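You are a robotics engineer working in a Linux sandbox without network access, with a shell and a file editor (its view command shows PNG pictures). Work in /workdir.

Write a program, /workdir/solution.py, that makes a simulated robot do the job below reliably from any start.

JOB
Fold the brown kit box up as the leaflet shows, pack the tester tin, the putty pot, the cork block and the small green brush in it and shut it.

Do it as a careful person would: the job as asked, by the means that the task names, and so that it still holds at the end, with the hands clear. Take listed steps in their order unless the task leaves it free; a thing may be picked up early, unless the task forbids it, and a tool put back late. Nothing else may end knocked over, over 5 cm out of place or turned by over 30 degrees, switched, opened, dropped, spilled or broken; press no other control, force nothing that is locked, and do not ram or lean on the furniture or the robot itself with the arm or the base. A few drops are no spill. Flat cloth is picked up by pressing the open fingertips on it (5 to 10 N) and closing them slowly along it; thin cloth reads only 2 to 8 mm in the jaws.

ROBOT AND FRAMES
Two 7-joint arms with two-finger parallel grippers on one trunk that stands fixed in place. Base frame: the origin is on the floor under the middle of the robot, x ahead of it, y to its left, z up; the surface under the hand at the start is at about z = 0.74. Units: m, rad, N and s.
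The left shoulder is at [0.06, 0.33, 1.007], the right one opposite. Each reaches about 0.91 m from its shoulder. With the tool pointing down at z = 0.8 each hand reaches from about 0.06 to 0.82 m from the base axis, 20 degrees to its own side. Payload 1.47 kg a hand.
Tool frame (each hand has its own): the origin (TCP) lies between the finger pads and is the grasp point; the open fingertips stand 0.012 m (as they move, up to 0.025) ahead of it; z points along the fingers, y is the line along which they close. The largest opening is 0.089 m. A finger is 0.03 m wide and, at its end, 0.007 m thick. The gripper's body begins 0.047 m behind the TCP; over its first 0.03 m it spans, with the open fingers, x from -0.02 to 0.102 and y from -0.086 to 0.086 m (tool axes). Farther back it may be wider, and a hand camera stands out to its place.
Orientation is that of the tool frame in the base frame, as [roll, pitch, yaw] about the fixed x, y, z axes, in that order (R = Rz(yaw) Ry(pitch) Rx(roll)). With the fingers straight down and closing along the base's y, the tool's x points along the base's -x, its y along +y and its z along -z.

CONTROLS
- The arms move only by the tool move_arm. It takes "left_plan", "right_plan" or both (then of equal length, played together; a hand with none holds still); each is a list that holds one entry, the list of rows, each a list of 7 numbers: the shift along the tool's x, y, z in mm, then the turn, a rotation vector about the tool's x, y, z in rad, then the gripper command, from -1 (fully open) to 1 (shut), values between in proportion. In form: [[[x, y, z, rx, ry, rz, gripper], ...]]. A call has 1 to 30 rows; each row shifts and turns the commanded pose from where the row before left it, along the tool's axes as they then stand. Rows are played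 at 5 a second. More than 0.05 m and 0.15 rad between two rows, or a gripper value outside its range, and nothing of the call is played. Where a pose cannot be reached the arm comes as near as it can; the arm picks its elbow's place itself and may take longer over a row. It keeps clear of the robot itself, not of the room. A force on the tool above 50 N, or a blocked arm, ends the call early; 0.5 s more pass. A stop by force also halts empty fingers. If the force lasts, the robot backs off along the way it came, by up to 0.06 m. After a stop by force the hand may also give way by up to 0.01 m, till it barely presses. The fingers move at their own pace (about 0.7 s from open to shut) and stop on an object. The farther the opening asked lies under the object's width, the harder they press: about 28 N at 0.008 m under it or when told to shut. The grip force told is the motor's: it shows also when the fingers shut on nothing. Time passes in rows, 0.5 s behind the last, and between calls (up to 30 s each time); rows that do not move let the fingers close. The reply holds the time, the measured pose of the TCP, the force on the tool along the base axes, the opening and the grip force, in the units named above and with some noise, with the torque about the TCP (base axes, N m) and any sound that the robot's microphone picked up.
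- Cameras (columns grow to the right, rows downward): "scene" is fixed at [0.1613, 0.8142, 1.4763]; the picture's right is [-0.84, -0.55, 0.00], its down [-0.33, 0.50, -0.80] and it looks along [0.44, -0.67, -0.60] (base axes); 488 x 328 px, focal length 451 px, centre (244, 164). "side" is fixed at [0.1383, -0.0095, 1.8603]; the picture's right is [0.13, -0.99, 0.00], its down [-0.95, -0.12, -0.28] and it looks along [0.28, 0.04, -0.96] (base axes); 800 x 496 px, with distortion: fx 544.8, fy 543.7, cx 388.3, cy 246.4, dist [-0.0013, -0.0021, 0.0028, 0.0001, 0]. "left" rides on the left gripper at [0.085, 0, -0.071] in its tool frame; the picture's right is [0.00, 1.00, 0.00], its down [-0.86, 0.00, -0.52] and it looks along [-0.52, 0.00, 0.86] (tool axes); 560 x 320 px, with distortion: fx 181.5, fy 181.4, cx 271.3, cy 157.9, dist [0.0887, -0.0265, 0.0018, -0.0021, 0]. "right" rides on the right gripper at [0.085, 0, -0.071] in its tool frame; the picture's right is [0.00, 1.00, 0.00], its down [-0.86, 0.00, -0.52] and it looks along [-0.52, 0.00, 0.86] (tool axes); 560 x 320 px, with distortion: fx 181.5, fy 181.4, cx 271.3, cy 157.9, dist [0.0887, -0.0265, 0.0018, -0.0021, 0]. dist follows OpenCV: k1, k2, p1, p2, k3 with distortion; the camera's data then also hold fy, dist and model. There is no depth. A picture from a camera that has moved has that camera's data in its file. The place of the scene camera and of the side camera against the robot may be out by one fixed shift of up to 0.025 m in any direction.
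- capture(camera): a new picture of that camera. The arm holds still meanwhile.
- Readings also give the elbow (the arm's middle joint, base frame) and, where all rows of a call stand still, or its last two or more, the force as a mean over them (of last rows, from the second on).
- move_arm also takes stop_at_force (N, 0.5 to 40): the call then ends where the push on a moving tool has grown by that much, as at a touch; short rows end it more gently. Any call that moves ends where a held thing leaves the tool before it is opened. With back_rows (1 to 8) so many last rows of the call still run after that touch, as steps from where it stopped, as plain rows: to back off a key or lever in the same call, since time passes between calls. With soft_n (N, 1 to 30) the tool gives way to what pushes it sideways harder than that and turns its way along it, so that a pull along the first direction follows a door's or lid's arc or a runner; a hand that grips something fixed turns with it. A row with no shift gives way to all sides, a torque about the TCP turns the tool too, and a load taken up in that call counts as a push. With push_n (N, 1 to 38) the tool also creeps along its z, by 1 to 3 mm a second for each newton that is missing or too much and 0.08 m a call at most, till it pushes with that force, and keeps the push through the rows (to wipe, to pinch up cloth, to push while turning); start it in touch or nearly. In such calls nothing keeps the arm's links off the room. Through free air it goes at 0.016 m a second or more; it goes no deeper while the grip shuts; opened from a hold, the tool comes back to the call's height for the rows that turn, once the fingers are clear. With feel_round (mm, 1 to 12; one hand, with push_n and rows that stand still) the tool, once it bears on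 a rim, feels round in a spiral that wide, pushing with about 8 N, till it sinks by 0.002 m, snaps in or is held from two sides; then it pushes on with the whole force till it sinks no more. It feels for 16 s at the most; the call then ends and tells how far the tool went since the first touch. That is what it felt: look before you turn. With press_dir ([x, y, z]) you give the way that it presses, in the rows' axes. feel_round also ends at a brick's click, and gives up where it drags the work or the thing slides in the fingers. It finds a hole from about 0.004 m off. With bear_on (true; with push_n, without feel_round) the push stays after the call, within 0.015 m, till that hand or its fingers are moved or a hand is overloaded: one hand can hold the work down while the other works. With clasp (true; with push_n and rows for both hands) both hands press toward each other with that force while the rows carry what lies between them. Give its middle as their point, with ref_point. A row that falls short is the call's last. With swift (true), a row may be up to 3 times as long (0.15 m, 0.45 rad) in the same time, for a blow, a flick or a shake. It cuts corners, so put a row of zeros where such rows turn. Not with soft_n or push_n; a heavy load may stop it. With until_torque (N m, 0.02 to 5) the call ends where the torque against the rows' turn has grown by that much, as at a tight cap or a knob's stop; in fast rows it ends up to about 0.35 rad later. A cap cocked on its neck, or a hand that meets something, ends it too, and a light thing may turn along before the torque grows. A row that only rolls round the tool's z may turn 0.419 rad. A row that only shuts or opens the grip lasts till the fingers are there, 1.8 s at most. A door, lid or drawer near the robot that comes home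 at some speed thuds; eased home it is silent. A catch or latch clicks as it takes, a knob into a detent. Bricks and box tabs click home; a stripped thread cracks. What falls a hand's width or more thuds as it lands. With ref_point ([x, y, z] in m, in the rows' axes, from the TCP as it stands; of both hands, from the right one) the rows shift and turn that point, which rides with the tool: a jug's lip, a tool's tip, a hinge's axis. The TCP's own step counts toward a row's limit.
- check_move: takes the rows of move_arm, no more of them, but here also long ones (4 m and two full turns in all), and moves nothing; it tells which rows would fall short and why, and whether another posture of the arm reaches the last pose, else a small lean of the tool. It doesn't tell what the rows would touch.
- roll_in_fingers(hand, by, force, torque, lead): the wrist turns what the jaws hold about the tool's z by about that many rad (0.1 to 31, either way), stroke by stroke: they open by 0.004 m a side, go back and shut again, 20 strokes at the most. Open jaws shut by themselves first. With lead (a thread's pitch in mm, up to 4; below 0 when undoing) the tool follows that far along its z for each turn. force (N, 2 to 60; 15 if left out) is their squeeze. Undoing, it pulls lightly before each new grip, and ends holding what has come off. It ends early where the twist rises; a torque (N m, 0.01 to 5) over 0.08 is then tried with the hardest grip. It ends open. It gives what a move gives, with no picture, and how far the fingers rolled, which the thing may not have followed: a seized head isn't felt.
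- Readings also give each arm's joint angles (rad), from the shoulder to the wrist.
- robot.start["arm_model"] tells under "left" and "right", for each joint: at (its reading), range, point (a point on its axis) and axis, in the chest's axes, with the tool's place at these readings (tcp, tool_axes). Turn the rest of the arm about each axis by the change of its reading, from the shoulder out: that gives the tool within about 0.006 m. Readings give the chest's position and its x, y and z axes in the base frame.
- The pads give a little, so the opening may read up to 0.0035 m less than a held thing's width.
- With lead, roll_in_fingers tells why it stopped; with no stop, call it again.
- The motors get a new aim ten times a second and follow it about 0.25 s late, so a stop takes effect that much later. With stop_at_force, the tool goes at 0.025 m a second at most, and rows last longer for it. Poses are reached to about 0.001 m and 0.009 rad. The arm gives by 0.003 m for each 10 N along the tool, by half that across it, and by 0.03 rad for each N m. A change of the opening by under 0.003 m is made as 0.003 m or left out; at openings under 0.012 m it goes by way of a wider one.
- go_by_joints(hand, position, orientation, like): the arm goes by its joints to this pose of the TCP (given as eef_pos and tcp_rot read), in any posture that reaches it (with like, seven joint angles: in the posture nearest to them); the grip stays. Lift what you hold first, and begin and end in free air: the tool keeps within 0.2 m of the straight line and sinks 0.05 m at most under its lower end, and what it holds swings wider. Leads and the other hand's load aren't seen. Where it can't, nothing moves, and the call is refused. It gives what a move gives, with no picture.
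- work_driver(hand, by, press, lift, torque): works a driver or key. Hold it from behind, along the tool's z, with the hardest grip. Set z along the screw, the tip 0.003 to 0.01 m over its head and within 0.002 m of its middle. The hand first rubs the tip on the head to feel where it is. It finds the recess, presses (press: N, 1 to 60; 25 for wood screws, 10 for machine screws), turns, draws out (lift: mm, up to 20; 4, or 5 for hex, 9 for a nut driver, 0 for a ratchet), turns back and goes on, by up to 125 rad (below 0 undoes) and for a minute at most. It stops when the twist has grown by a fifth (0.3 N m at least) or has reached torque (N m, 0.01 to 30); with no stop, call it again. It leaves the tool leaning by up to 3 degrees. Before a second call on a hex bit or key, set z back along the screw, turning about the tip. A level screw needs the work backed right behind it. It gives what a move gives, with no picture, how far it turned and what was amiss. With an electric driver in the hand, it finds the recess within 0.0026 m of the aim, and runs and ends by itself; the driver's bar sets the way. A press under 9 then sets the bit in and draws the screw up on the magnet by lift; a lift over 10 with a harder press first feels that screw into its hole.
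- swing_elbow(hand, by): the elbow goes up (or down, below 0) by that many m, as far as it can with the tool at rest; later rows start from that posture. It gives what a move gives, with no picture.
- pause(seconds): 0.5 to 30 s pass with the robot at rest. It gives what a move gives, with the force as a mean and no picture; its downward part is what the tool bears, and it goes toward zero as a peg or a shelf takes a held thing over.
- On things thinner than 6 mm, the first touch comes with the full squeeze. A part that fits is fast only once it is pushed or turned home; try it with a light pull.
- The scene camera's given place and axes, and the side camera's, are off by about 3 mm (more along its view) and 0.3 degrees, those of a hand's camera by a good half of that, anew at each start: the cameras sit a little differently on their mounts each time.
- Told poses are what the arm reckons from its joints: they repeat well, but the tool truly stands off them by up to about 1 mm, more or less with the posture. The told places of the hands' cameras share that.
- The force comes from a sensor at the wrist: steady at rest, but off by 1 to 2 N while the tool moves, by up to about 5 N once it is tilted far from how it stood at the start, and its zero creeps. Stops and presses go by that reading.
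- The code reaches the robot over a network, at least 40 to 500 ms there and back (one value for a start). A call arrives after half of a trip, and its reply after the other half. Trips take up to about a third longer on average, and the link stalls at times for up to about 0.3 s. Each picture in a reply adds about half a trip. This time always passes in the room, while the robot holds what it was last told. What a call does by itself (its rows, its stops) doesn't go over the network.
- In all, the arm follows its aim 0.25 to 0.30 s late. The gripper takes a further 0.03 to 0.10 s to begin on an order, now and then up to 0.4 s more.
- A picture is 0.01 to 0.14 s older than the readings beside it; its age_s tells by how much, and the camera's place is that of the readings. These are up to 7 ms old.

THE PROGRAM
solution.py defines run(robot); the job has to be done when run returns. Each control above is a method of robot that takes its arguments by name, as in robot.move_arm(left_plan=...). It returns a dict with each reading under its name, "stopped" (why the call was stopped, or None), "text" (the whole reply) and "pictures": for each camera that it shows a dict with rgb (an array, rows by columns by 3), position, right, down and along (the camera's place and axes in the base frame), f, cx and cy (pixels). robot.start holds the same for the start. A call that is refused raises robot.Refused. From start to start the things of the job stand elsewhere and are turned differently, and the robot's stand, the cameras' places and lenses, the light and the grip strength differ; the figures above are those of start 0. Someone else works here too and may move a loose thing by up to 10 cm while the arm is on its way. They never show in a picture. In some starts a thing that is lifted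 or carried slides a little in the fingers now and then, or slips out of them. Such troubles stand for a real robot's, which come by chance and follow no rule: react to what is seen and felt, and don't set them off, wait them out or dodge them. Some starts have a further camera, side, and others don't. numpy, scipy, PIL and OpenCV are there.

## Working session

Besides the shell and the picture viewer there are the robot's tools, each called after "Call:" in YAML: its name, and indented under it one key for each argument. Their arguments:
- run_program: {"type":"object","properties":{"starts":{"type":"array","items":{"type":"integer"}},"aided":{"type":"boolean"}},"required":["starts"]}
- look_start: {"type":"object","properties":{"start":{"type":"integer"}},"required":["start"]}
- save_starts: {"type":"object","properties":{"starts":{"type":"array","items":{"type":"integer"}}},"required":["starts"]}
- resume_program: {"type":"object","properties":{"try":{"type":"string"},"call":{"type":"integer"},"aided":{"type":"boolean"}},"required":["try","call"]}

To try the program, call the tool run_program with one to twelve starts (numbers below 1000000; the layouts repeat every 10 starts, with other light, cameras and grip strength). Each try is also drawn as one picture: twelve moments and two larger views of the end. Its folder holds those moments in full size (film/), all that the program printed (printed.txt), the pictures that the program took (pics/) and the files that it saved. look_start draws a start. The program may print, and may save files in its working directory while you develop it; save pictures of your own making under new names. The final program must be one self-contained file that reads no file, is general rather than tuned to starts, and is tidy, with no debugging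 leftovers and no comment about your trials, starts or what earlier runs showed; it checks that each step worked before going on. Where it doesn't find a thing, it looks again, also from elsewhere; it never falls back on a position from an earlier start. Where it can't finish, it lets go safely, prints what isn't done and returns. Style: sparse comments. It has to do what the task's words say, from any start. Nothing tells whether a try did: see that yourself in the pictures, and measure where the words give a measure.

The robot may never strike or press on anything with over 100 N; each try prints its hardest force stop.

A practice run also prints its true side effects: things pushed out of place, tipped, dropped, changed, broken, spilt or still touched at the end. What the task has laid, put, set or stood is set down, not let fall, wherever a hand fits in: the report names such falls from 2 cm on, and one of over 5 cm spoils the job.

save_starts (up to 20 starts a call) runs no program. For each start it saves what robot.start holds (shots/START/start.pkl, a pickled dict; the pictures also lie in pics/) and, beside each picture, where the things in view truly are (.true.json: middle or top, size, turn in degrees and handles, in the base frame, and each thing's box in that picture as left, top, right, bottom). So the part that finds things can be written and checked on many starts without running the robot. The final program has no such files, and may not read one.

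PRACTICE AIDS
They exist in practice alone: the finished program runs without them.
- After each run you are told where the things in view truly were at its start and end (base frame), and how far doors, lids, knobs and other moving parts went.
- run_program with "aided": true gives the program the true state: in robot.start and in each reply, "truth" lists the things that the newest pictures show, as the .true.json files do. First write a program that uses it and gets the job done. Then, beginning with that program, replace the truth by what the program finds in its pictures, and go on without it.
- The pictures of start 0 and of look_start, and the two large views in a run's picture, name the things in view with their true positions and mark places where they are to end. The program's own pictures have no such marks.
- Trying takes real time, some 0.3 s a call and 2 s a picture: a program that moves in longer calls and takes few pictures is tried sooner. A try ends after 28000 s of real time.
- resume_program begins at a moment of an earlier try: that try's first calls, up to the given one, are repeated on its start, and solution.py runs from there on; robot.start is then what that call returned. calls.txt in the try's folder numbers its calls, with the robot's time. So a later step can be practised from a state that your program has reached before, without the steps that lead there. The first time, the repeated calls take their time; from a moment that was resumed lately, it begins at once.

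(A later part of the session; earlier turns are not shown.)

View /workdir/tmp/m.png

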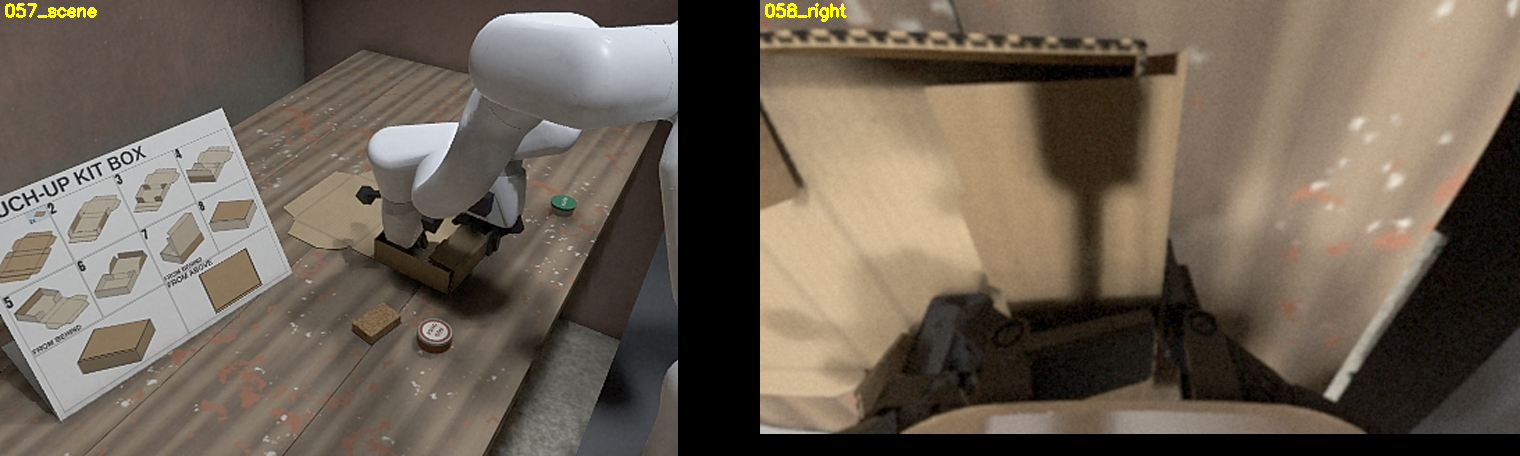

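```bash
cd /workdir && ls && ls dev && cat dev/core.py && cat dev/dbg.py && cat dev/mk.sh
```

```text
dev
pics
runs
shots
solution.py
start0
tmp
core.py
dbg.py
e1.py
e2.py
e3.py
e4.py
e5.py
e6.py
fitc.py
fitk.py
kin.py
lib0.py
lib1.py
mk.sh
mont.py
steps.py
top.py
vis.py
x1.py
x2.py
x3.py
import numpy as np, cv2
from scipy.spatial.transform import Rotation as Rot

A = np.array
HANDS = ('left', 'right')
OTHER = {'left': 'right', 'right': 'left'}
SIGN = {'left': 1, 'right': -1}
UP = A([0.0, 0.0, 1.0])
OPEN = 88.8
STRICT = True


class Abort(Exception):
    pass


def unit(v):
    v = A(v, float)
    return v / np.linalg.norm(v)


def rot(axis, deg):
    return cv2.Rodrigues(unit(axis) * np.radians(deg))[0]


def sind(a):
    return np.sin(np.radians(a))


def cosd(a):
    return np.cos(np.radians(a))


def down(camera_dir):
    """Fingers straight down, the hand's camera toward camera_dir."""
    x = unit([camera_dir[0], camera_dir[1], 0])
    return np.column_stack([x, np.cross(-UP, x), -UP])


def tip_depth(width):
    return np.sqrt(54.7 ** 2 - (width / 2 - 9.4) ** 2) - 29.5


class Arm:
    """An arm's joints, and how far they give under a load."""
    JOINT_GIVE = A([0.92, 0.79, 1.12, 1.4, 4.8, 0.9, 14.6]) * 1e-3

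    def __init__(self, model, chest):
        self.zero = A(model['at'])
        self.points = A(model['point']) + chest
        self.axes = A([unit(a) for a in model['axis']])

    def joints(self, angles):
        R, t = np.eye(3), np.zeros(3)
        points, axes = [], []
        for p, a, d in zip(self.points, self.axes, A(angles) - self.zero):
            points.append(R @ p + t)
            axes.append(R @ a)
            Q = cv2.Rodrigues(a * d)[0]
            R, t = R @ Q, R @ (p - Q @ p) + t
        return A(points), A(axes)

    def give(self, angles, point, along):
        """mm per N at a point of the tool."""
        points, axes = self.joints(angles)
        J = np.cross(axes, point / 1000 - points).T
        return 1000 * (J * self.JOINT_GIVE) @ J.T + 0.13 * np.eye(3) + 0.16 * np.outer(along, along)


class Hands:
    """Both arms; poses are (TCP in mm, rotation, opening in mm)."""

    def __init__(self, robot):
        self.robot = robot
        self.read = dict(robot.start)
        self.reply = robot.start
        self.aim = {}
        self.arm = {h: Arm(self.read['arm_model'][h], A(self.read['chest position'])) for h in HANDS}
        for h in HANDS:
            shut = self.read[h + '_grip_force'] > 5
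            self.aim[h] = (*self.pose(h), 0.0 if shut else self.width(h))

    def pose(self, h):
        return (A(self.read[h + '_eef_pos']) * 1000,
                Rot.from_euler('xyz', self.read[h + '_tcp_rot']).as_matrix())

    def width(self, h):
        return self.read[h + '_grip_width'] * 1000

    def force(self, h):
        return A(self.reply.get(h + '_mean force', self.read[h + '_wrist_force']))

    def pressing(self, h, pose, force):
        """The aim at which the hand stands at the pose and pushes with the force."""
        p, R = self.pose(h)
        give = self.arm[h].give(self.read[h + '_joint angles'], p + 24 * R[:, 2], R[:, 2])
        return (pose[0] + give @ force, *pose[1:])

    def take(self, reply):
        self.read.update(reply)
        self.reply = reply
        return reply

    def track(self, h, ways, step, turn):
        p, R, w = self.aim[h]
        out = []
        for q, Q, v in ways:
            q = p if q is None else A(q, float)
            Q = R if Q is None else Q
            w = w if v is None else v
            rv = Rot.from_matrix(R.T @ Q).as_rotvec()
            n = max(1, int(np.ceil(max(np.linalg.norm(q - p) / step, np.linalg.norm(rv) / turn))))
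            out += [(p + (q - p) * i / n, R @ cv2.Rodrigues(rv * i / n)[0], w) for i in range(1, n + 1)]
            p, R = q, Q
        return out

    def rows(self, h, track):
        p, R, _ = self.aim[h]
        out = []
        for q, Q, w in track:
            grip = np.clip(1 - 2 * w / OPEN, -1, 1)
            out.append([float(x) for x in (*(R.T @ (q - p)), *Rot.from_matrix(R.T @ Q).as_rotvec(), grip)])
            p, R = q, Q
        return [out]

    def move(self, ways, step=45, turn=0.14, **options):
        if options.get('swift'):
            step, turn = max(step, 80), max(turn, 0.36)
        tracks = {h: self.track(h, v, step, turn) for h, v in ways.items()}
        n = max(map(len, tracks.values()))
        tracks = {h: t + t[-1:] * (n - len(t)) for h, t in tracks.items()}
        for i in range(0, n, 30):
            part = {h: t[i:i + 30] for h, t in tracks.items()}
            reply = self.take(self.robot.move_arm(**{h + '_plan': self.rows(h, t) for h, t in part.items()}, **options))
            self.aim.update({h: t[-1] for h, t in part.items()})
            self.resync(part, reply['stopped'])
            if reply['stopped']:
                print('stopped:', reply['stopped'][:120])
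                if STRICT and 'stop_at_force' not in options:
                    raise Abort
                return False
        return True

    def resync(self, moved, stopped):
        for h in HANDS:
            p, R = self.pose(h)
            q, Q, w = self.aim[h]
            load = np.linalg.norm(self.force(h))
            off = np.linalg.norm(p - q)
            twist = np.linalg.norm(Rot.from_matrix(Q.T @ R).as_rotvec())
            if stopped or off > 3 + 0.9 * load or twist > 0.04 + 0.004 * load:
                if not stopped:
                    print('fell short', h, np.round(p - q, 1), round(twist, 3), self.read[h + '_joint angles'])
                    if STRICT:
                        raise Abort
                self.aim[h] = (p, R, w)
            elif h in moved and load < 1.2:
                self.aim[h] = (q + 0.25 * (p - q), Q, w)

    def look(self, camera):
        reply = self.robot.capture(camera=camera)
        self.read.update(reply)
        return reply['pictures'][camera]


STAY = (None, None, None)


class Frame:
    """The box's axes: x toward the lid, y to the left, z up from the table; mm."""

    def __init__(self, x, y, yaw, z):
        self.o = A([x, y, z], float)
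        self.yaw = yaw
        self.R = rot(UP, yaw)

    def p(self, x, y, z):
        return self.o + self.R @ A([x, y, z], float)

    def d(self, x, y, z=0):
        return self.R @ A([x, y, z], float)

    def local(self, p):
        return self.R.T @ (A(p) - self.o)
np.set_printoptions(precision=1, suppress=True, linewidth=170)
_LOG = open('log.txt', 'w')
def print(*a):
    _LOG.write(' '.join(str(x) for x in a) + '\n'); _LOG.flush()
KEYS = {'right side': 'rs', 'left side': 'ls', 'right front ear': 'rfe', 'left front ear': 'lfe', 'right back ear': 'rbe',
        'left back ear': 'lbe', 'front wall': 'fw', 'wall top': 'wt', 'inner wall': 'iw', 'back wall': 'bw', 'lid': 'lid',
        'right lid wing': 'rw', 'left lid wing': 'lw'}
SEEN = {}
def truth(H):
    T = {t['name'].replace('brown kit box ', ''): t for t in H.read.get('truth', [])}
    SEEN.update(T)
    return T
def true_box(H):
    truth(H)
    t = SEEN['brown kit box']
    return Frame(t['centre'][0] * 1000, t['centre'][1] * 1000, t['yaw'] + 90, 740)
def true_angle(H, k):
    truth(H)
    return [t['now'] for n, t in SEEN.items() if KEYS.get(n, n) == k][0]
_calls = [0]
def note(H, B, tag, hands=HANDS):
    out = '#%d %5.1f %-9s' % (_calls[0], H.read['t'], tag)
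    for h in hands:
        p, R = H.pose(h)
        out += ' %s%s F%s w%.0f' % (h[0], B.local(p + R[:, 2] * tip_depth(H.width(h))), B.R.T @ H.force(h), H.width(h))
    T = truth(H)
    for n, t in sorted(T.items()):
        if 'now' in t and abs(t['now']) > 0.6:
            out += ' %s=%.0f' % (KEYS.get(n, n), t['now'])
    bx = T.get('brown kit box')
    if bx:
        out += ' box%s %.0f t%s' % (np.round(B.local(A(bx['centre']) * 1000)), bx['yaw'] + 90 - B.yaw, bx['tilt'])
    extra = [l for l in H.reply['text'].split('\n') if not l.startswith(('t:', 'left', 'right', 'chest', 'stopped'))]
    print(out, *extra)

import pickle, builtins
class Tape:
    """Records replies; on a resume the first calls are answered from an earlier record."""
    def __init__(s, robot):
        s.robot, s.Refused, s.items, s.old = robot, robot.Refused, [], []
        s.start = robot.start
        if RESUME:
            import glob
            s.start, s.old = pickle.load(open(glob.glob('/workdir/runs/%03d_*/tape.pkl' % RESUME[0])[0], 'rb'))
            s.old = s.old[:RESUME[1]]
    def __getattr__(s, name):
        def call(**kw):
            n = len(s.items)
            if n < len(s.old):
                nm, k, reply = s.old[n]
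                same = nm == name and k.keys() == kw.keys() and all(
                    k[a] == kw[a] or (np.shape(k[a]) == np.shape(kw[a]) and np.allclose(k[a], kw[a], atol=0.02)) for a in k)
                if not same:
                    print('TAPE MISMATCH at call', n + 1, nm, name)
                    if nm != name: raise Abort
                kw = k
            else:
                reply = getattr(s.robot, name)(**kw)
            s.items.append((name, kw, reply))
            _calls[0] = n + 1
            return reply
        return call
    def save(s):
        pickle.dump((dict(s.start), [(a, b, dict(c)) for a, b, c in s.items]), open('tape.pkl', 'wb'))
def taped(main, robot):
    import traceback
    T = Tape(robot)
    try:
        main(T)
    except Abort:
        print('abort')
        T.capture(camera='scene')
    except Exception:
        print(traceback.format_exc())
    T.save()
def run(robot):
    taped(main, robot)
#!/bin/bash
# mk.sh MAINFILE [RUN CALL]
cd /workdir
if [ -n "$2" ]; then R="($2, $3)"; else R=None; fi
{ cat dev/core.py; echo "RESUME = $R"; cat dev/dbg.py dev/steps.py dev/$1; } > solution.py
python3 -c "import ast;ast.parse(open('/workdir/solution.py').read())"
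```

```bash
cd /workdir && cat dev/steps.py && cat dev/x3.py && cat runs/021_start0/log.txt
```

```text
CARD = 2.8
FINGER = 6.0


def tip(p, R, w=0.0):
    return (A(p, float) - R[:, 2] * tip_depth(w), R, w)


def span(a, b, step):
    return np.linspace(a, b, int(np.ceil(abs(b - a) / step)) + 1)[1:]


class Crease:
    """Poses of a fingertip's leading edge in the plane across a crease: u outward, z up."""

    def __init__(self, foot, out, R, width=0.0):
        self.foot, self.out, self.R, self.width = foot, out, R, width
        self.side = -np.sign(R[:, 1] @ out)

    def edge(self, w):
        return A([0, self.side * (w / 2 + FINGER), tip_depth(w)])

    def at(self, u, z, w=None):
        w = self.width if w is None else w
        return (self.foot + self.out * u + UP * z - self.R @ self.edge(w), self.R, w)

    def where(self, H, h):
        p, Q = H.pose(h)
        d = p + Q @ self.edge(H.width(h)) - self.foot
        return A([d @ self.out, d[2]])

    def arc(self, t, r):
        return self.at(r * cosd(t) + 1.4 * sind(t), r * sind(t) + 1.4 * (1 - cosd(t)))

    def load(self, t, squeeze, turning):
        return self.out * (-squeeze * cosd(t) - turning * sind(t)) + UP * (turning * cosd(t) - squeeze * sind(t))


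class Job:
    def __init__(self, robot):
        self.H = Hands(robot)
        self.B = true_box(self.H)
        self.holder = None

    def wait(self, seconds):
        self.H.take(self.H.robot.pause(seconds=seconds))

    def holder_pose(self, h, lean=25):
        return rot(self.B.d(-SIGN[h], 0), lean) @ down(self.B.d(1, 0))

    def press_ways(self, h, x, y, R, force=32, brace=(0, 0)):
        p = tip(self.B.p(x, y, CARD + 1), R)[0]
        radial = unit([p[0] - 60, p[1] - 330 * SIGN[h], 0])
        q = p - force * (0.48 * UP + 0.2 * radial)
        return [(p + 3 * UP, R, 0), ((p + q) / 2, R, 0), (q, R, 0), (q + 0.6 * self.B.d(*brace), R, 0)]

    def lift_ways(self, h, z):
        p = self.H.aim[h][0]
        return [(A([p[0], p[1], max(p[2], self.B.o[2] + z)]), None, None)]

    def take_places(self, h, work, hold):
        """The other hand comes over the spot that it will press, this one to its work."""
        o = OTHER[h]
        Rh = self.holder_pose(o)
        ways = {k: self.lift_ways(k, 100) for k in HANDS}
        self.H.move({h: ways[h] + work, o: ways[o] + [tip(self.B.p(*hold, 80), Rh), tip(self.B.p(*hold, 15), Rh)]}, swift=True)
        return Rh

    def find_edge(self, h, C, length, holding):
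        ways = [C.at(length + 9, 4), C.at(length + 8, -1), C.at(length + 3, -1), C.at(length - 1, -1), C.at(length - 5.5, -1), STAY]
        self.H.move({h: ways, **holding})
        note(self.H, self.B, 'edge')
        u, z = C.where(self.H, h)
        print('edge', u - length, z)
        C.foot = C.foot + C.out * (u - length) + UP * (z - 0.7)

    def hold_ways(self, h, x, y, R, force=28, brace=(0, 0)):
        H = self.H
        pose = tip(self.B.p(x, y, CARD), R)
        return [tip(self.B.p(x, y, CARD + 4), R)] + [H.pressing(h, pose, f) for f in (-UP * force / 2, -UP * force, self.B.d(*brace) - UP * force)]

    def meet_edge(self, h, C, length, holding):
        H = self.H
        on_table = lambda u, push=0: H.pressing(h, C.at(length + u, 0), -C.out * push - 3 * UP)
        H.move({h: [C.at(length + 9, 4), on_table(7), on_table(3), on_table(0, 2), on_table(0, 7), STAY], **holding})
        for more in (-2.5, -5, -7.5):
            note(H, self.B, 'edge')
            if H.force(h) @ C.out > 3.5:
                break
            H.move({h: [on_table(more, 7), STAY]})
        u, z = C.where(H, h)
        print('edge', u - length, z)
        C.foot = C.foot + C.out * (u - length) + UP * z

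    def fold_side(self, h):
        H, B, s, o = self.H, self.B, SIGN[h], OTHER[h]
        C = Crease(B.p(0, s * 106.5, 0), B.d(0, s), down(B.d(1, 0)))
        hold = (0, -s * 25)
        Rh = self.take_places(h, [C.at(59, 85), C.at(59, 15)], hold)
        self.find_edge(h, C, 49, {o: self.press_ways(o, *hold, Rh, brace=(0, 6 * s))})
        squeeze = lambda t: np.interp(t, [0, 10, 60, 100, 125], [6.5, 10, 10, 6.5, 3])
        H.move({h: [C.arc(t, 49 - squeeze(t)) for t in (0, 3, 7, 12, 19, 28, 40, 52, 65, 80, 95, 110, 125, 140, 152)]})
        note(H, B, 'over')
        self.wait(7)
        note(H, B, 'held', [h])
        H.move({h: [C.arc(t, 48) for t in (135, 118, 100, 85)] + [C.arc(75, 60)]})
        note(H, B, 'free', [h])

    def fold_ear(self, h, end):
        H, B, s = self.H, self.B, SIGN[h]
        R = down(B.d(1, 0))

        def at(t, gap=0, z=20):
            along = A([end * cosd(t), -s * sind(t)])
            normal = A([end * sind(t), s * cosd(t)])
            corner = A([15 * np.clip(normal[0] * 4, -1, 1), FINGER * np.clip(normal[1] * 4, -1, 1)])
            return tip(B.p(*(A([end * 73.2, s * 109]) + 44 * along + (1.4 + gap) * normal + corner), z), R)
        H.move({h: self.lift_ways(h, 90) + [at(0, 20, 66), at(0, 20)]})
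        H.move({h: [at(t) for t in (0, 15, 35, 55, 75, 90, 105, 125, 145, 165)]})
        note(H, B, 'ear', [h])
        H.move({h: [at(145), at(125), at(105), at(90, 5), at(85, 8, 66)]})
        note(H, B, 'free', [h])

    def ear_at(self, h, end, t, gap=0, z=20):
        s = SIGN[h]
        along = A([end * cosd(t), -s * sind(t)])
        normal = A([end * sind(t), s * cosd(t)])
        corner = A([15 * np.clip(normal[0] * 4, -1, 1), FINGER * np.clip(normal[1] * 4, -1, 1)])
        return tip(self.B.p(*(A([end * 73.2, s * 109]) + 44 * along + (1.4 + gap) * normal + corner), z), down(self.B.d(1, 0)))

    def fold_ears(self, h, holding):
        H, B, s = self.H, self.B, SIGN[h]
        beside = lambda x, y: tip(B.p(x, s * y, 28), down(B.d(1, 0)))
        sweep = lambda end: [self.ear_at(h, end, t) for t in (0, 15, 35, 55, 75, 90, 105, 125, 145, 165)]
        back = lambda end: [self.ear_at(h, end, t) for t in (145, 125, 105)] + [self.ear_at(h, end, 88, 6)]
        H.move({h: [self.ear_at(h, 1, 0, 22)] * 3 + sweep(1), **holding})
        note(H, B, 'ear', [h])
        H.move({h: back(1) + [beside(98, 140), beside(-112, 142)] + sweep(-1)})
        note(H, B, 'ear', [h])
        H.move({h: back(-1) + [beside(-98, 140), beside(-45, 140), beside(-45, 122), beside(-45, 113), beside(-45, 113), beside(-45, 135)]})
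        note(H, B, 'nudged', [h])

    def front_wall(self, h, holding):
        H, B, s = self.H, self.B, SIGN[h]
        C = Crease(B.p(-129, s * 20, 0), B.d(-1, 0), down(B.d(0, s)))
        H.move({h: self.lift_ways(h, 85) + [C.at(61, 70), C.at(61, 15)]}, swift=True)
        self.meet_edge(h, C, 51, holding)
        squeeze = lambda t: np.interp(t, [0, 8, 40, 65], [9, 14, 14, 12])
        turning = lambda t: np.interp(t, [0, 3, 30], [0.5, 1.5, 5.3])
        for ts in ((0, 2, 5, 9, 15), (22, 30), (40, 50, 62)):
            H.move({h: [H.pressing(h, C.arc(t, 51), C.load(t, squeeze(t), turning(t))) for t in ts]})
            note(H, B, 'bend')
            if true_angle(H, 'wt') < 2: raise Abort
        note(H, B, 'bent')
        H.move({h: [C.arc(50, 48), C.arc(36, 51), C.arc(28, 62), C.at(62, 20, 50), STAY, C.at(60, 5, 50)]})
        note(H, B, 'free', [h])
        C.width = 50
        C.foot = B.p(-129, s * 20, 0)

        def on_inner(wall, roll, below=12):
            total = wall + roll
            e = lambda t: A([cosd(t), sind(t)])
            p = A([-52.5, 1.4]) + 49.1 * e(wall) + 6.7 * e(wall + roll / 2) + 47.7 * e(total) + 1.4 * e(total - 90)
            p = p - below * e(max(total, 90)) - A([FINGER * np.clip((total - 170) / 20, 0, 1), 0])
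            return C.at(p[0], max(p[1], 3))
        H.move({h: [on_inner(*k) for k in ((0, 12), (0, 25), (4, 38), (10, 50), (20, 60), (32, 66), (45, 70))]})
        note(H, B, 'half', [h])
        if true_angle(H, 'fw') < 15: raise Abort
        H.move({h: [on_inner(*k) for k in ((57, 70), (69, 70), (80, 70))]})
        note(H, B, 'up', [h])
        H.move({h: [on_inner(*k) for k in ((88, 72), (92, 80), (92, 92))]})
        note(H, B, 'level', [h])
        H.move({h: [on_inner(*k) for k in ((92, 105), (92, 120), (92, 135))]})
        note(H, B, 'rolled', [h])
        R = C.R
        mid = C.foot - C.out * 52.5
        pinch = lambda x, z, w: tip(mid - C.out * x + UP * z, R, w)
        H.move({h: [pinch(10, 21, 36), pinch(7, 16, 22), pinch(4, 14, 12), STAY]})
        note(H, B, 'pinch', [h])
        H.move({h: [pinch(3.3, 14, 0), STAY, STAY]})
        note(H, B, 'shut', [h])
        H.move({h: [pinch(3.3, 14, 35), STAY, STAY]})
        note(H, B, 'open', [h])
def main(robot):
    J = Job(robot); H = J.H; B = J.B
    H.move({h: [(B.p(0, SIGN[h] * 170, 200), down(B.d(0, -SIGN[h])), None), (B.p(0, SIGN[h] * 120, 150), down(B.d(1, 0)), None)] for h in HANDS}, swift=True)
    H.look('left'); H.look('right')
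    J.fold_side('right')
    if true_angle(H, 'rs') < 60: raise Abort
    J.B = true_box(H)
    J.fold_side('left')
    if true_angle(H, 'ls') < 60: raise Abort
    J.B = true_box(H)
    J.fold_ear('left', -1)
    J.fold_ear('left', 1)
    H.look('left')
    J.B = B = true_box(H)
    R = down(B.d(1, 0))
    H.move({'left': [tip(B.p(*p), R) for p in ((45, 140, 66), (45, 140, 28), (45, 122, 28), (45, 113, 28), (45, 113, 28), (45, 135, 28))]})
    note(H, B, 'nudged', ['left'])
    hold = (30, 22)
    Rh = J.take_places('right', [J.ear_at('right', 1, 0, 22, 80), J.ear_at('right', 1, 0, 22, 40)], hold)
    J.fold_ears('right', {'left': J.press_ways('left', *hold, Rh, brace=(-5, 0))})
    H.look('scene'); H.look('right')
    J.B = true_box(H)
    J.front_wall('right', {'left': J.hold_ways('left', 32, 22, Rh, 30, (-7, -2))})
    H.look('scene'); H.look('right')
#5   6.9 edge      l[ 0.2 25.6  2.9] F[-3.7  6.3 23.5] w0 r[   0.  -161.4   -0.1] F[-0.7 -7.9  4.3] w0 box[0. 0. 1.] 0 t0
edge -0.14371079868697478 -0.14826015919368274
#6  10.6 over      l[ 0.3 25.7  2.9] F[-3.4  6.4 23.3] w0 r[ -0.5 -77.7  26.7] F[-5.2 -8.2 11.1] w0 rbe=-15 rfe=-15 rs=143 box[0. 0. 1.] 0 t0
#7  18.2 held      r[  0.  -76.4  24.9] F[-3.7 -6.6  7.3] w0 rbe=-28 rfe=-28 rs=147 box[0. 0. 1.] 0 t0
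#8  19.9 free      r[  -0.1 -129.3   58.1] F[-0.1  0.1 -0.3] w0 rbe=-12 rfe=-12 rs=86 box[0. 0. 1.] 0 t0
#10  23.7 edge      l[  0.  162.3  -0.6] F[-1.9  8.8  2.3] w0 r[ -0.1 -26.    3. ] F[-5.9 -6.9 30.3] w0 rbe=-12 rfe=-12 rs=86 box[-2. -0.  1.] 0 t0
edge 0.7864541012159023 -0.63107283346028
#11  27.4 over      l[ 0.3 78.8 26.9] F[-5.1  9.6  9.3] w0 r[  0.1 -26.1   3.1] F[-5.3 -6.9 29.8] w0 lbe=-13 lfe=-13 ls=142 rbe=-12 rfe=-12 rs=86 box[-2. -0.  1.] 0 t0
#12  35.1 held      l[ 0.5 77.4 25.2] F[-3.1  7.5  5.9] w0 lbe=-27 lfe=-27 ls=146 rbe=-12 rfe=-12 rs=86 box[-2. -0.  1.] 0 t0
#13  36.9 free      l[  0.1 130.1  58. ] F[-0.   0.1  0. ] w0 lbe=-12 lfe=-12 ls=86 rbe=-12 rfe=-12 rs=86 box[-2. -0.  1.] 0 t0
#15  41.6 ear       l[-46.3  89.6  19.9] F[ 0.1 -0.3  0.6] w0 lbe=-12 lfe=162 ls=76 rbe=-12 rfe=-12 rs=86 box[0. 0. 1.] 0 t0
#16  43.6 free      l[-101.6   68.6   66.1] F[0.1 0.2 0. ] w0 lbe=-12 lfe=83 ls=76 rbe=-12 rfe=-12 rs=86 box[0. 0. 1.] 0 t0
#18  49.7 ear       l[47.1 90.1 20. ] F[ 0.3 -0.5  0.3] w0 lbe=162 lfe=83 ls=75 rbe=-12 rfe=-12 rs=86 box[-0.  1.  1.] 0 t0
#19  51.6 free      l[101.5  68.7  65.5] F[-0.   0.1  0. ] w0 lbe=86 lfe=83 ls=75 rbe=-12 rfe=-12 rs=86 box[1. 1. 1.] 0 t0
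#21  54.3 nudged    l[ 45.2 134.9  28.4] F[ 0.3  0.1 -0.1] w0 lbe=86 lfe=83 ls=86 rbe=-12 rfe=-12 rs=86 box[0. 0. 1.] 0 t0
#23  60.3 ear       r[ 45.7 -90.5  19.7] F[-0.1  0.3  0.3] w0 lbe=86 lfe=83 ls=86 rbe=164 rfe=-12 rs=76 box[-2. -1.  1.] 0 t0
#24  65.4 ear       r[-46.4 -89.6  20.3] F[-0.   0.6  0.4] w0 lbe=86 lfe=83 ls=86 rbe=83 rfe=165 rs=76 box[-2. -1.  1.] 0 t0
#25  68.5 nudged    r[ -45.3 -134.1   27.6] F[ 0.1  0.2 -0.2] w0 lbe=86 lfe=83 ls=86 rbe=83 rfe=84 rs=87 box[-3.  1.  1.] 0 t0
#29  73.2 edge      l[31.9 23.3  2.9] F[ 5.6  2.8 30.7] w0 r[-185.7  -20.4   -0.1] F[-6.2 -0.3  2.1] w0 lbe=86 lfe=83 ls=86 rbe=83 rfe=84 rs=87 box[0. 0. 1.] 0 t0
edge -0.33409646586337516 -0.11939465766090507
#30  74.9 bend      l[31.9 23.3  3. ] F[ 5.9  2.7 30.3] w0 r[-183.2  -20.6   12.9] F[-12.4  -0.8   1. ] w0 fw=2 iw=5 lbe=86 lfe=83 ls=86 rbe=83 rfe=84 rs=87 wt=5 box[0. 0. 1.] 0 t0
#31  76.0 bend      l[31.9 23.3  3. ] F[ 6.5  3.3 31.7] w0 r[-179.4  -20.6   25.4] F[-13.4   0.1   3.1] w0 fw=4 iw=10 lbe=86 lfe=83 ls=86 rbe=83 rfe=84 rs=87 wt=11 box[0. 0. 1.] 0 t0
#32  77.3 bend      l[32.  23.3  2.9] F[ 6.2  3.1 31.9] w0 r[-159.8  -20.8   44.4] F[-8.7 -0.1  6.2] w0 iw=24 lbe=86 lfe=83 ls=86 rbe=83 rfe=84 rs=87 wt=36 box[0. 0. 1.] 0 t0
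#32  77.3 bent      l[32.  23.3  2.9] F[ 6.2  3.1 31.9] w0 r[-159.8  -20.8   44.4] F[-8.7 -0.1  6.2] w0 iw=24 lbe=86 lfe=83 ls=86 rbe=83 rfe=84 rs=87 wt=36 box[0. 0. 1.] 0 t0
#33  79.2 free      r[-219.5  -19.7    5.2] F[-0.3  0.1  0.3] w50 fw=1 iw=8 lbe=86 lfe=83 ls=86 rbe=83 rfe=84 rs=87 wt=14 box[0. 0. 1.] 0 t0
#34  81.3 half      r[-130.1  -20.6   75.9] F[-2.7 -1.2  1.5] w50 fw=53 iw=19 lbe=86 lfe=84 ls=85 rbe=83 rfe=85 rs=86 wt=34 box[0. 0. 1.] 0 t0
#35  82.7 up        r[-82.6 -19.9  75.7] F[-1.  -0.8  2.9] w50 fw=89 iw=16 lbe=86 lfe=89 ls=84 rbe=83 rfe=89 rs=85 wt=30 box[0. 0. 1.] 0 t0
#36  84.0 level     r[-60.4 -19.9  56.2] F[-0.7 -0.   4.3] w52 fw=91 iw=20 lbe=86 lfe=95 ls=84 rbe=83 rfe=95 rs=85 wt=51 box[0. 0. 1.] 0 t0
#37  85.8 rolled    r[-65.2 -19.4  32.7] F[2.5 0.1 7.4] w53 fw=79 iw=20 lbe=86 lfe=88 ls=88 rbe=83 rfe=88 rs=88 wt=82 box[0. 0. 1.] 0 t0
#38  87.3 pinch     r[-71.  -19.2  21.1] F[-2.1 -1.4 13.8] w34 fw=87 iw=10 lbe=86 lfe=89 ls=88 rbe=83 rfe=89 rs=88 wt=79 box[0. 0. 1.] 0 t0
#39  88.6 shut      r[-71.2 -19.2  20.3] F[-2.4 -1.  14.4] w34 fw=87 iw=10 lbe=86 lfe=89 ls=88 rbe=83 rfe=89 rs=88 wt=80 box[0. 0. 1.] 0 t0
#40  95.2 open      r[-72.  -18.9  17.5] F[-1.1  1.2  5.5] w40 fw=84 iw=13 lbe=86 lfe=90 ls=87 rbe=83 rfe=89 rs=87 wt=81 box[0. 0. 1.] 0 t0
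```

```bash
cd /workdir && ls runs/021_start0 runs/021_start0/pics runs/021_start0/film && cat runs/021_start0/calls.txt | tail -20 && cat dev/mont.py dev/vis.py && ls start0/pics shots/0 shots/0/pics
```

```text
runs/021_start0:
calls.txt
film
film.png
log.txt
pics
printed.txt
solution.py
tape.pkl

runs/021_start0/film:
00_52s.png
01_57s.png
02_65s.png
03_65s.png
04_71s.png
05_77s.png
06_83s.png
07_89s.png
08_95s.png
09_95s.png
10_95s.png
11_96s.png

runs/021_start0/pics:
057_scene.json
057_scene.png
058_right.json
058_right.png
23 60.3 s move_arm
24 65.4 s move_arm
25 68.5 s move_arm
26 68.7 s capture
27 68.9 s capture
28 71.2 s move_arm
29 73.2 s move_arm
30 74.9 s move_arm
31 76.0 s move_arm
32 77.3 s move_arm
33 79.2 s move_arm
34 81.3 s move_arm
35 82.7 s move_arm
36 84.0 s move_arm
37 85.8 s move_arm
38 87.3 s move_arm
39 88.6 s move_arm
40 95.2 s move_arm
41 95.3 s capture
42 95.5 s capture
import sys, glob, cv2, numpy as np, os
# mont.py RUN [filter] [cols] [width] [from] [to]
run=sorted(glob.glob('/workdir/runs/%03d_*'%int(sys.argv[1])))[0]
flt=sys.argv[2] if len(sys.argv)>2 else ''
cols=int(sys.argv[3]) if len(sys.argv)>3 else 3
W=int(sys.argv[4]) if len(sys.argv)>4 else 560
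fs=[f for f in sorted(glob.glob(run+'/pics/*.png'),key=lambda f:int(os.path.basename(f).split('_')[0])) if any(k in os.path.basename(f) for k in flt.split(',')) and not os.path.basename(f).startswith('000')]
a=int(sys.argv[5]) if len(sys.argv)>5 else 0
b=int(sys.argv[6]) if len(sys.argv)>6 else None
fs=fs[a:b]
H=int(W*0.6)
ims=[]
for f in fs:
    im=cv2.imread(f); k=min(W/im.shape[1],H/im.shape[0])
    im=(255*(im/255.)**0.75).astype(np.uint8)
    im=cv2.resize(im,None,fx=k,fy=k,interpolation=cv2.INTER_CUBIC)
    c=np.zeros((H,W,3),np.uint8); c[:im.shape[0],:im.shape[1]]=im[:H,:W]
    cv2.putText(c,os.path.basename(f)[:-4],(4,16),0,.55,(0,255,255),2); ims.append(c)
while len(ims)%cols: ims.append(ims[0]*0)
cv2.imwrite('/workdir/tmp/m.png',np.vstack([np.hstack(ims[i:i+cols]) for i in range(0,len(ims),cols)]))
print(len(fs))
import numpy as np, cv2, json
A=np.array
def load(path):
    c=json.load(open(path+'.json'))
    c={k:(A(v) if isinstance(v,list) else v) for k,v in c.items()}
    c['rgb']=cv2.imread(path+'.png')[...,::-1].copy()
    return c
def project(c,P):
    d=A(P,float)-c['position']
    z=d@c['along']; z=np.where(z>1e-3,z,1e-3)
    x=d@c['right']/z; y=d@c['down']/z
    if 'dist' in c:
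        k1,k2,p1,p2,k3=c['dist']
        r2=x*x+y*y
        bad=r2>3.2
        k=1+k1*r2+k2*r2**2+k3*r2**3
        x,y=x*k+2*p1*x*y+p2*(r2+2*x*x), y*k+p1*(r2+2*y*y)+2*p2*x*y
        x=np.where(bad,1e3,x)
    return np.stack([c['f']*x+c['cx'], c.get('fy',c['f'])*y+c['cy']],-1)
def rect(c,o,ang,xr,yr,res,z):
    X=A([np.cos(ang),np.sin(ang),0]);Y=A([-np.sin(ang),np.cos(ang),0])
    xs=np.arange(xr[1],xr[0],-res); ys=np.arange(yr[1],yr[0],-res)
    P=A([o[0],o[1],z])+xs[:,None,None]*X+ys[None,:,None]*Y
    uv=project(c,P).astype(np.float32)
    return cv2.remap(c['rgb'],uv[...,0],uv[...,1],cv2.INTER_CUBIC)
def grid(im,xr,yr,res,st=0.02):
    im=im.copy()
    for x in np.arange(np.ceil(xr[0]/st)*st,xr[1],st):
        r=int(round((xr[1]-x)/res)); im[r:r+1,::4]=(0,255,255); cv2.putText(im,'%d'%round(x*1000),(2,r-2),0,.4,(255,255,0),1)
    for y in np.arange(np.ceil(yr[0]/st)*st,yr[1],st):
        r=int(round((yr[1]-y)/res)); im[::4,r:r+1]=(0,255,255); cv2.putText(im,'%d'%round(y*1000),(r+2,12),0,.4,(255,255,0),1)
    return im
shots/0:
pics
start.pkl

shots/0/pics:
000_left.json
000_left.png
000_left.true.json
000_right.json
000_right.png
000_right.true.json
000_scene.json
000_scene.png
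000_scene.true.json
000_side.json
000_side.png
000_side.true.json

start0/pics:
000_left.json
000_left.png
000_right.json
000_right.png
000_scene.json
000_scene.png
000_side.json
000_side.png
```

View /workdir/runs/021_start0/film.png

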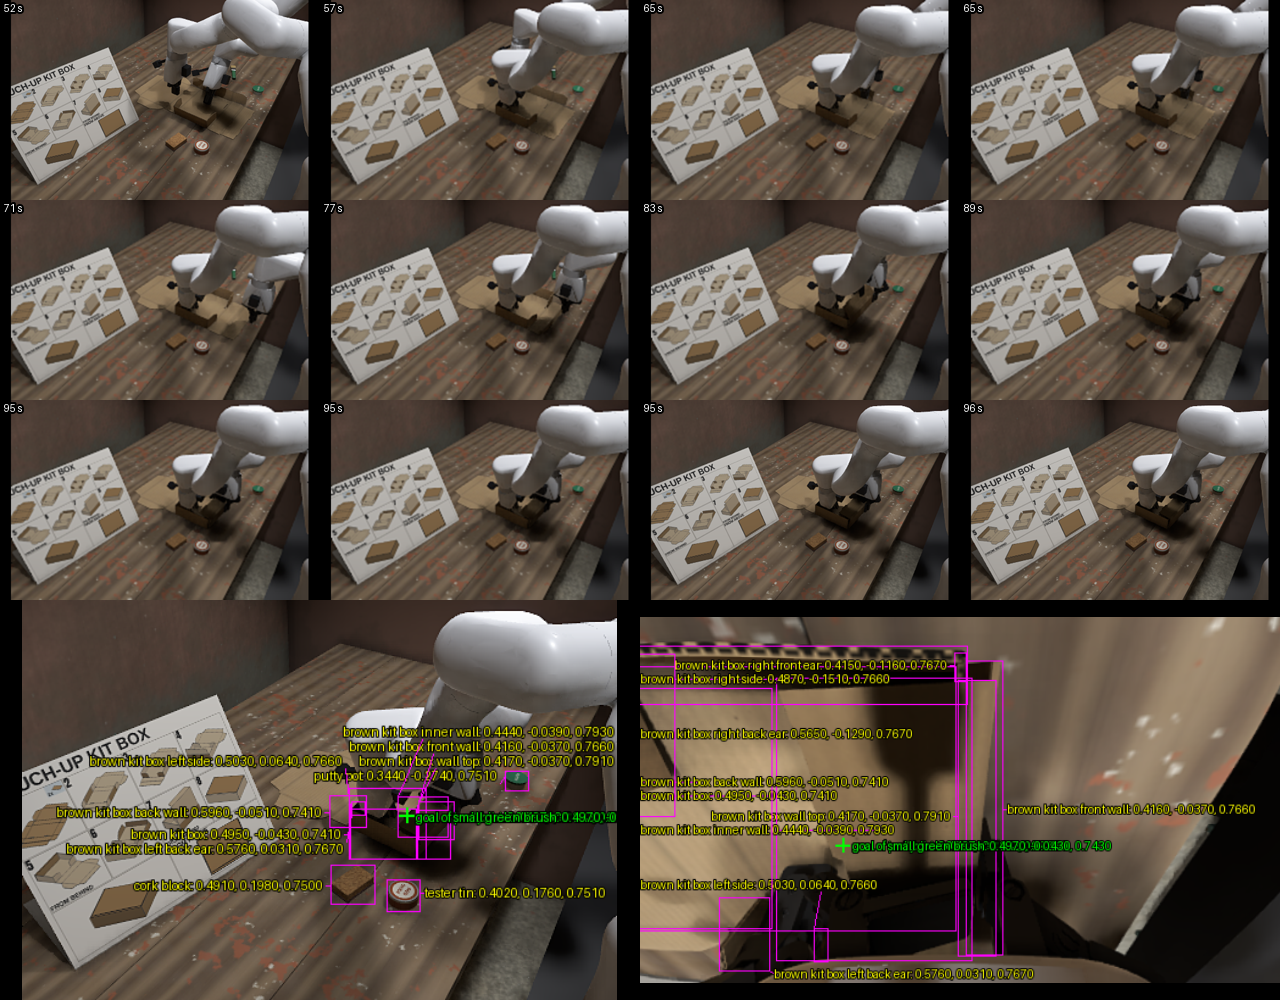

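View /workdir/start0/pics/000_scene.png

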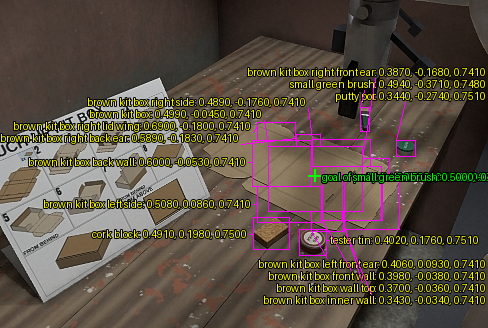

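```bash
cd /workdir && python3 -c "
import cv2,numpy as np
im=cv2.imread('runs/021_start0/pics/058_right.png')
im=(255*(im/255.)**0.45).astype(np.uint8)
cv2.imwrite('tmp/m.png',cv2.resize(im,None,fx=2.4,fy=2.4,interpolation=cv2.INTER_CUBIC))
"; cat runs/021_start0/printed.txt | tail -30
```

```text
(no output)
```

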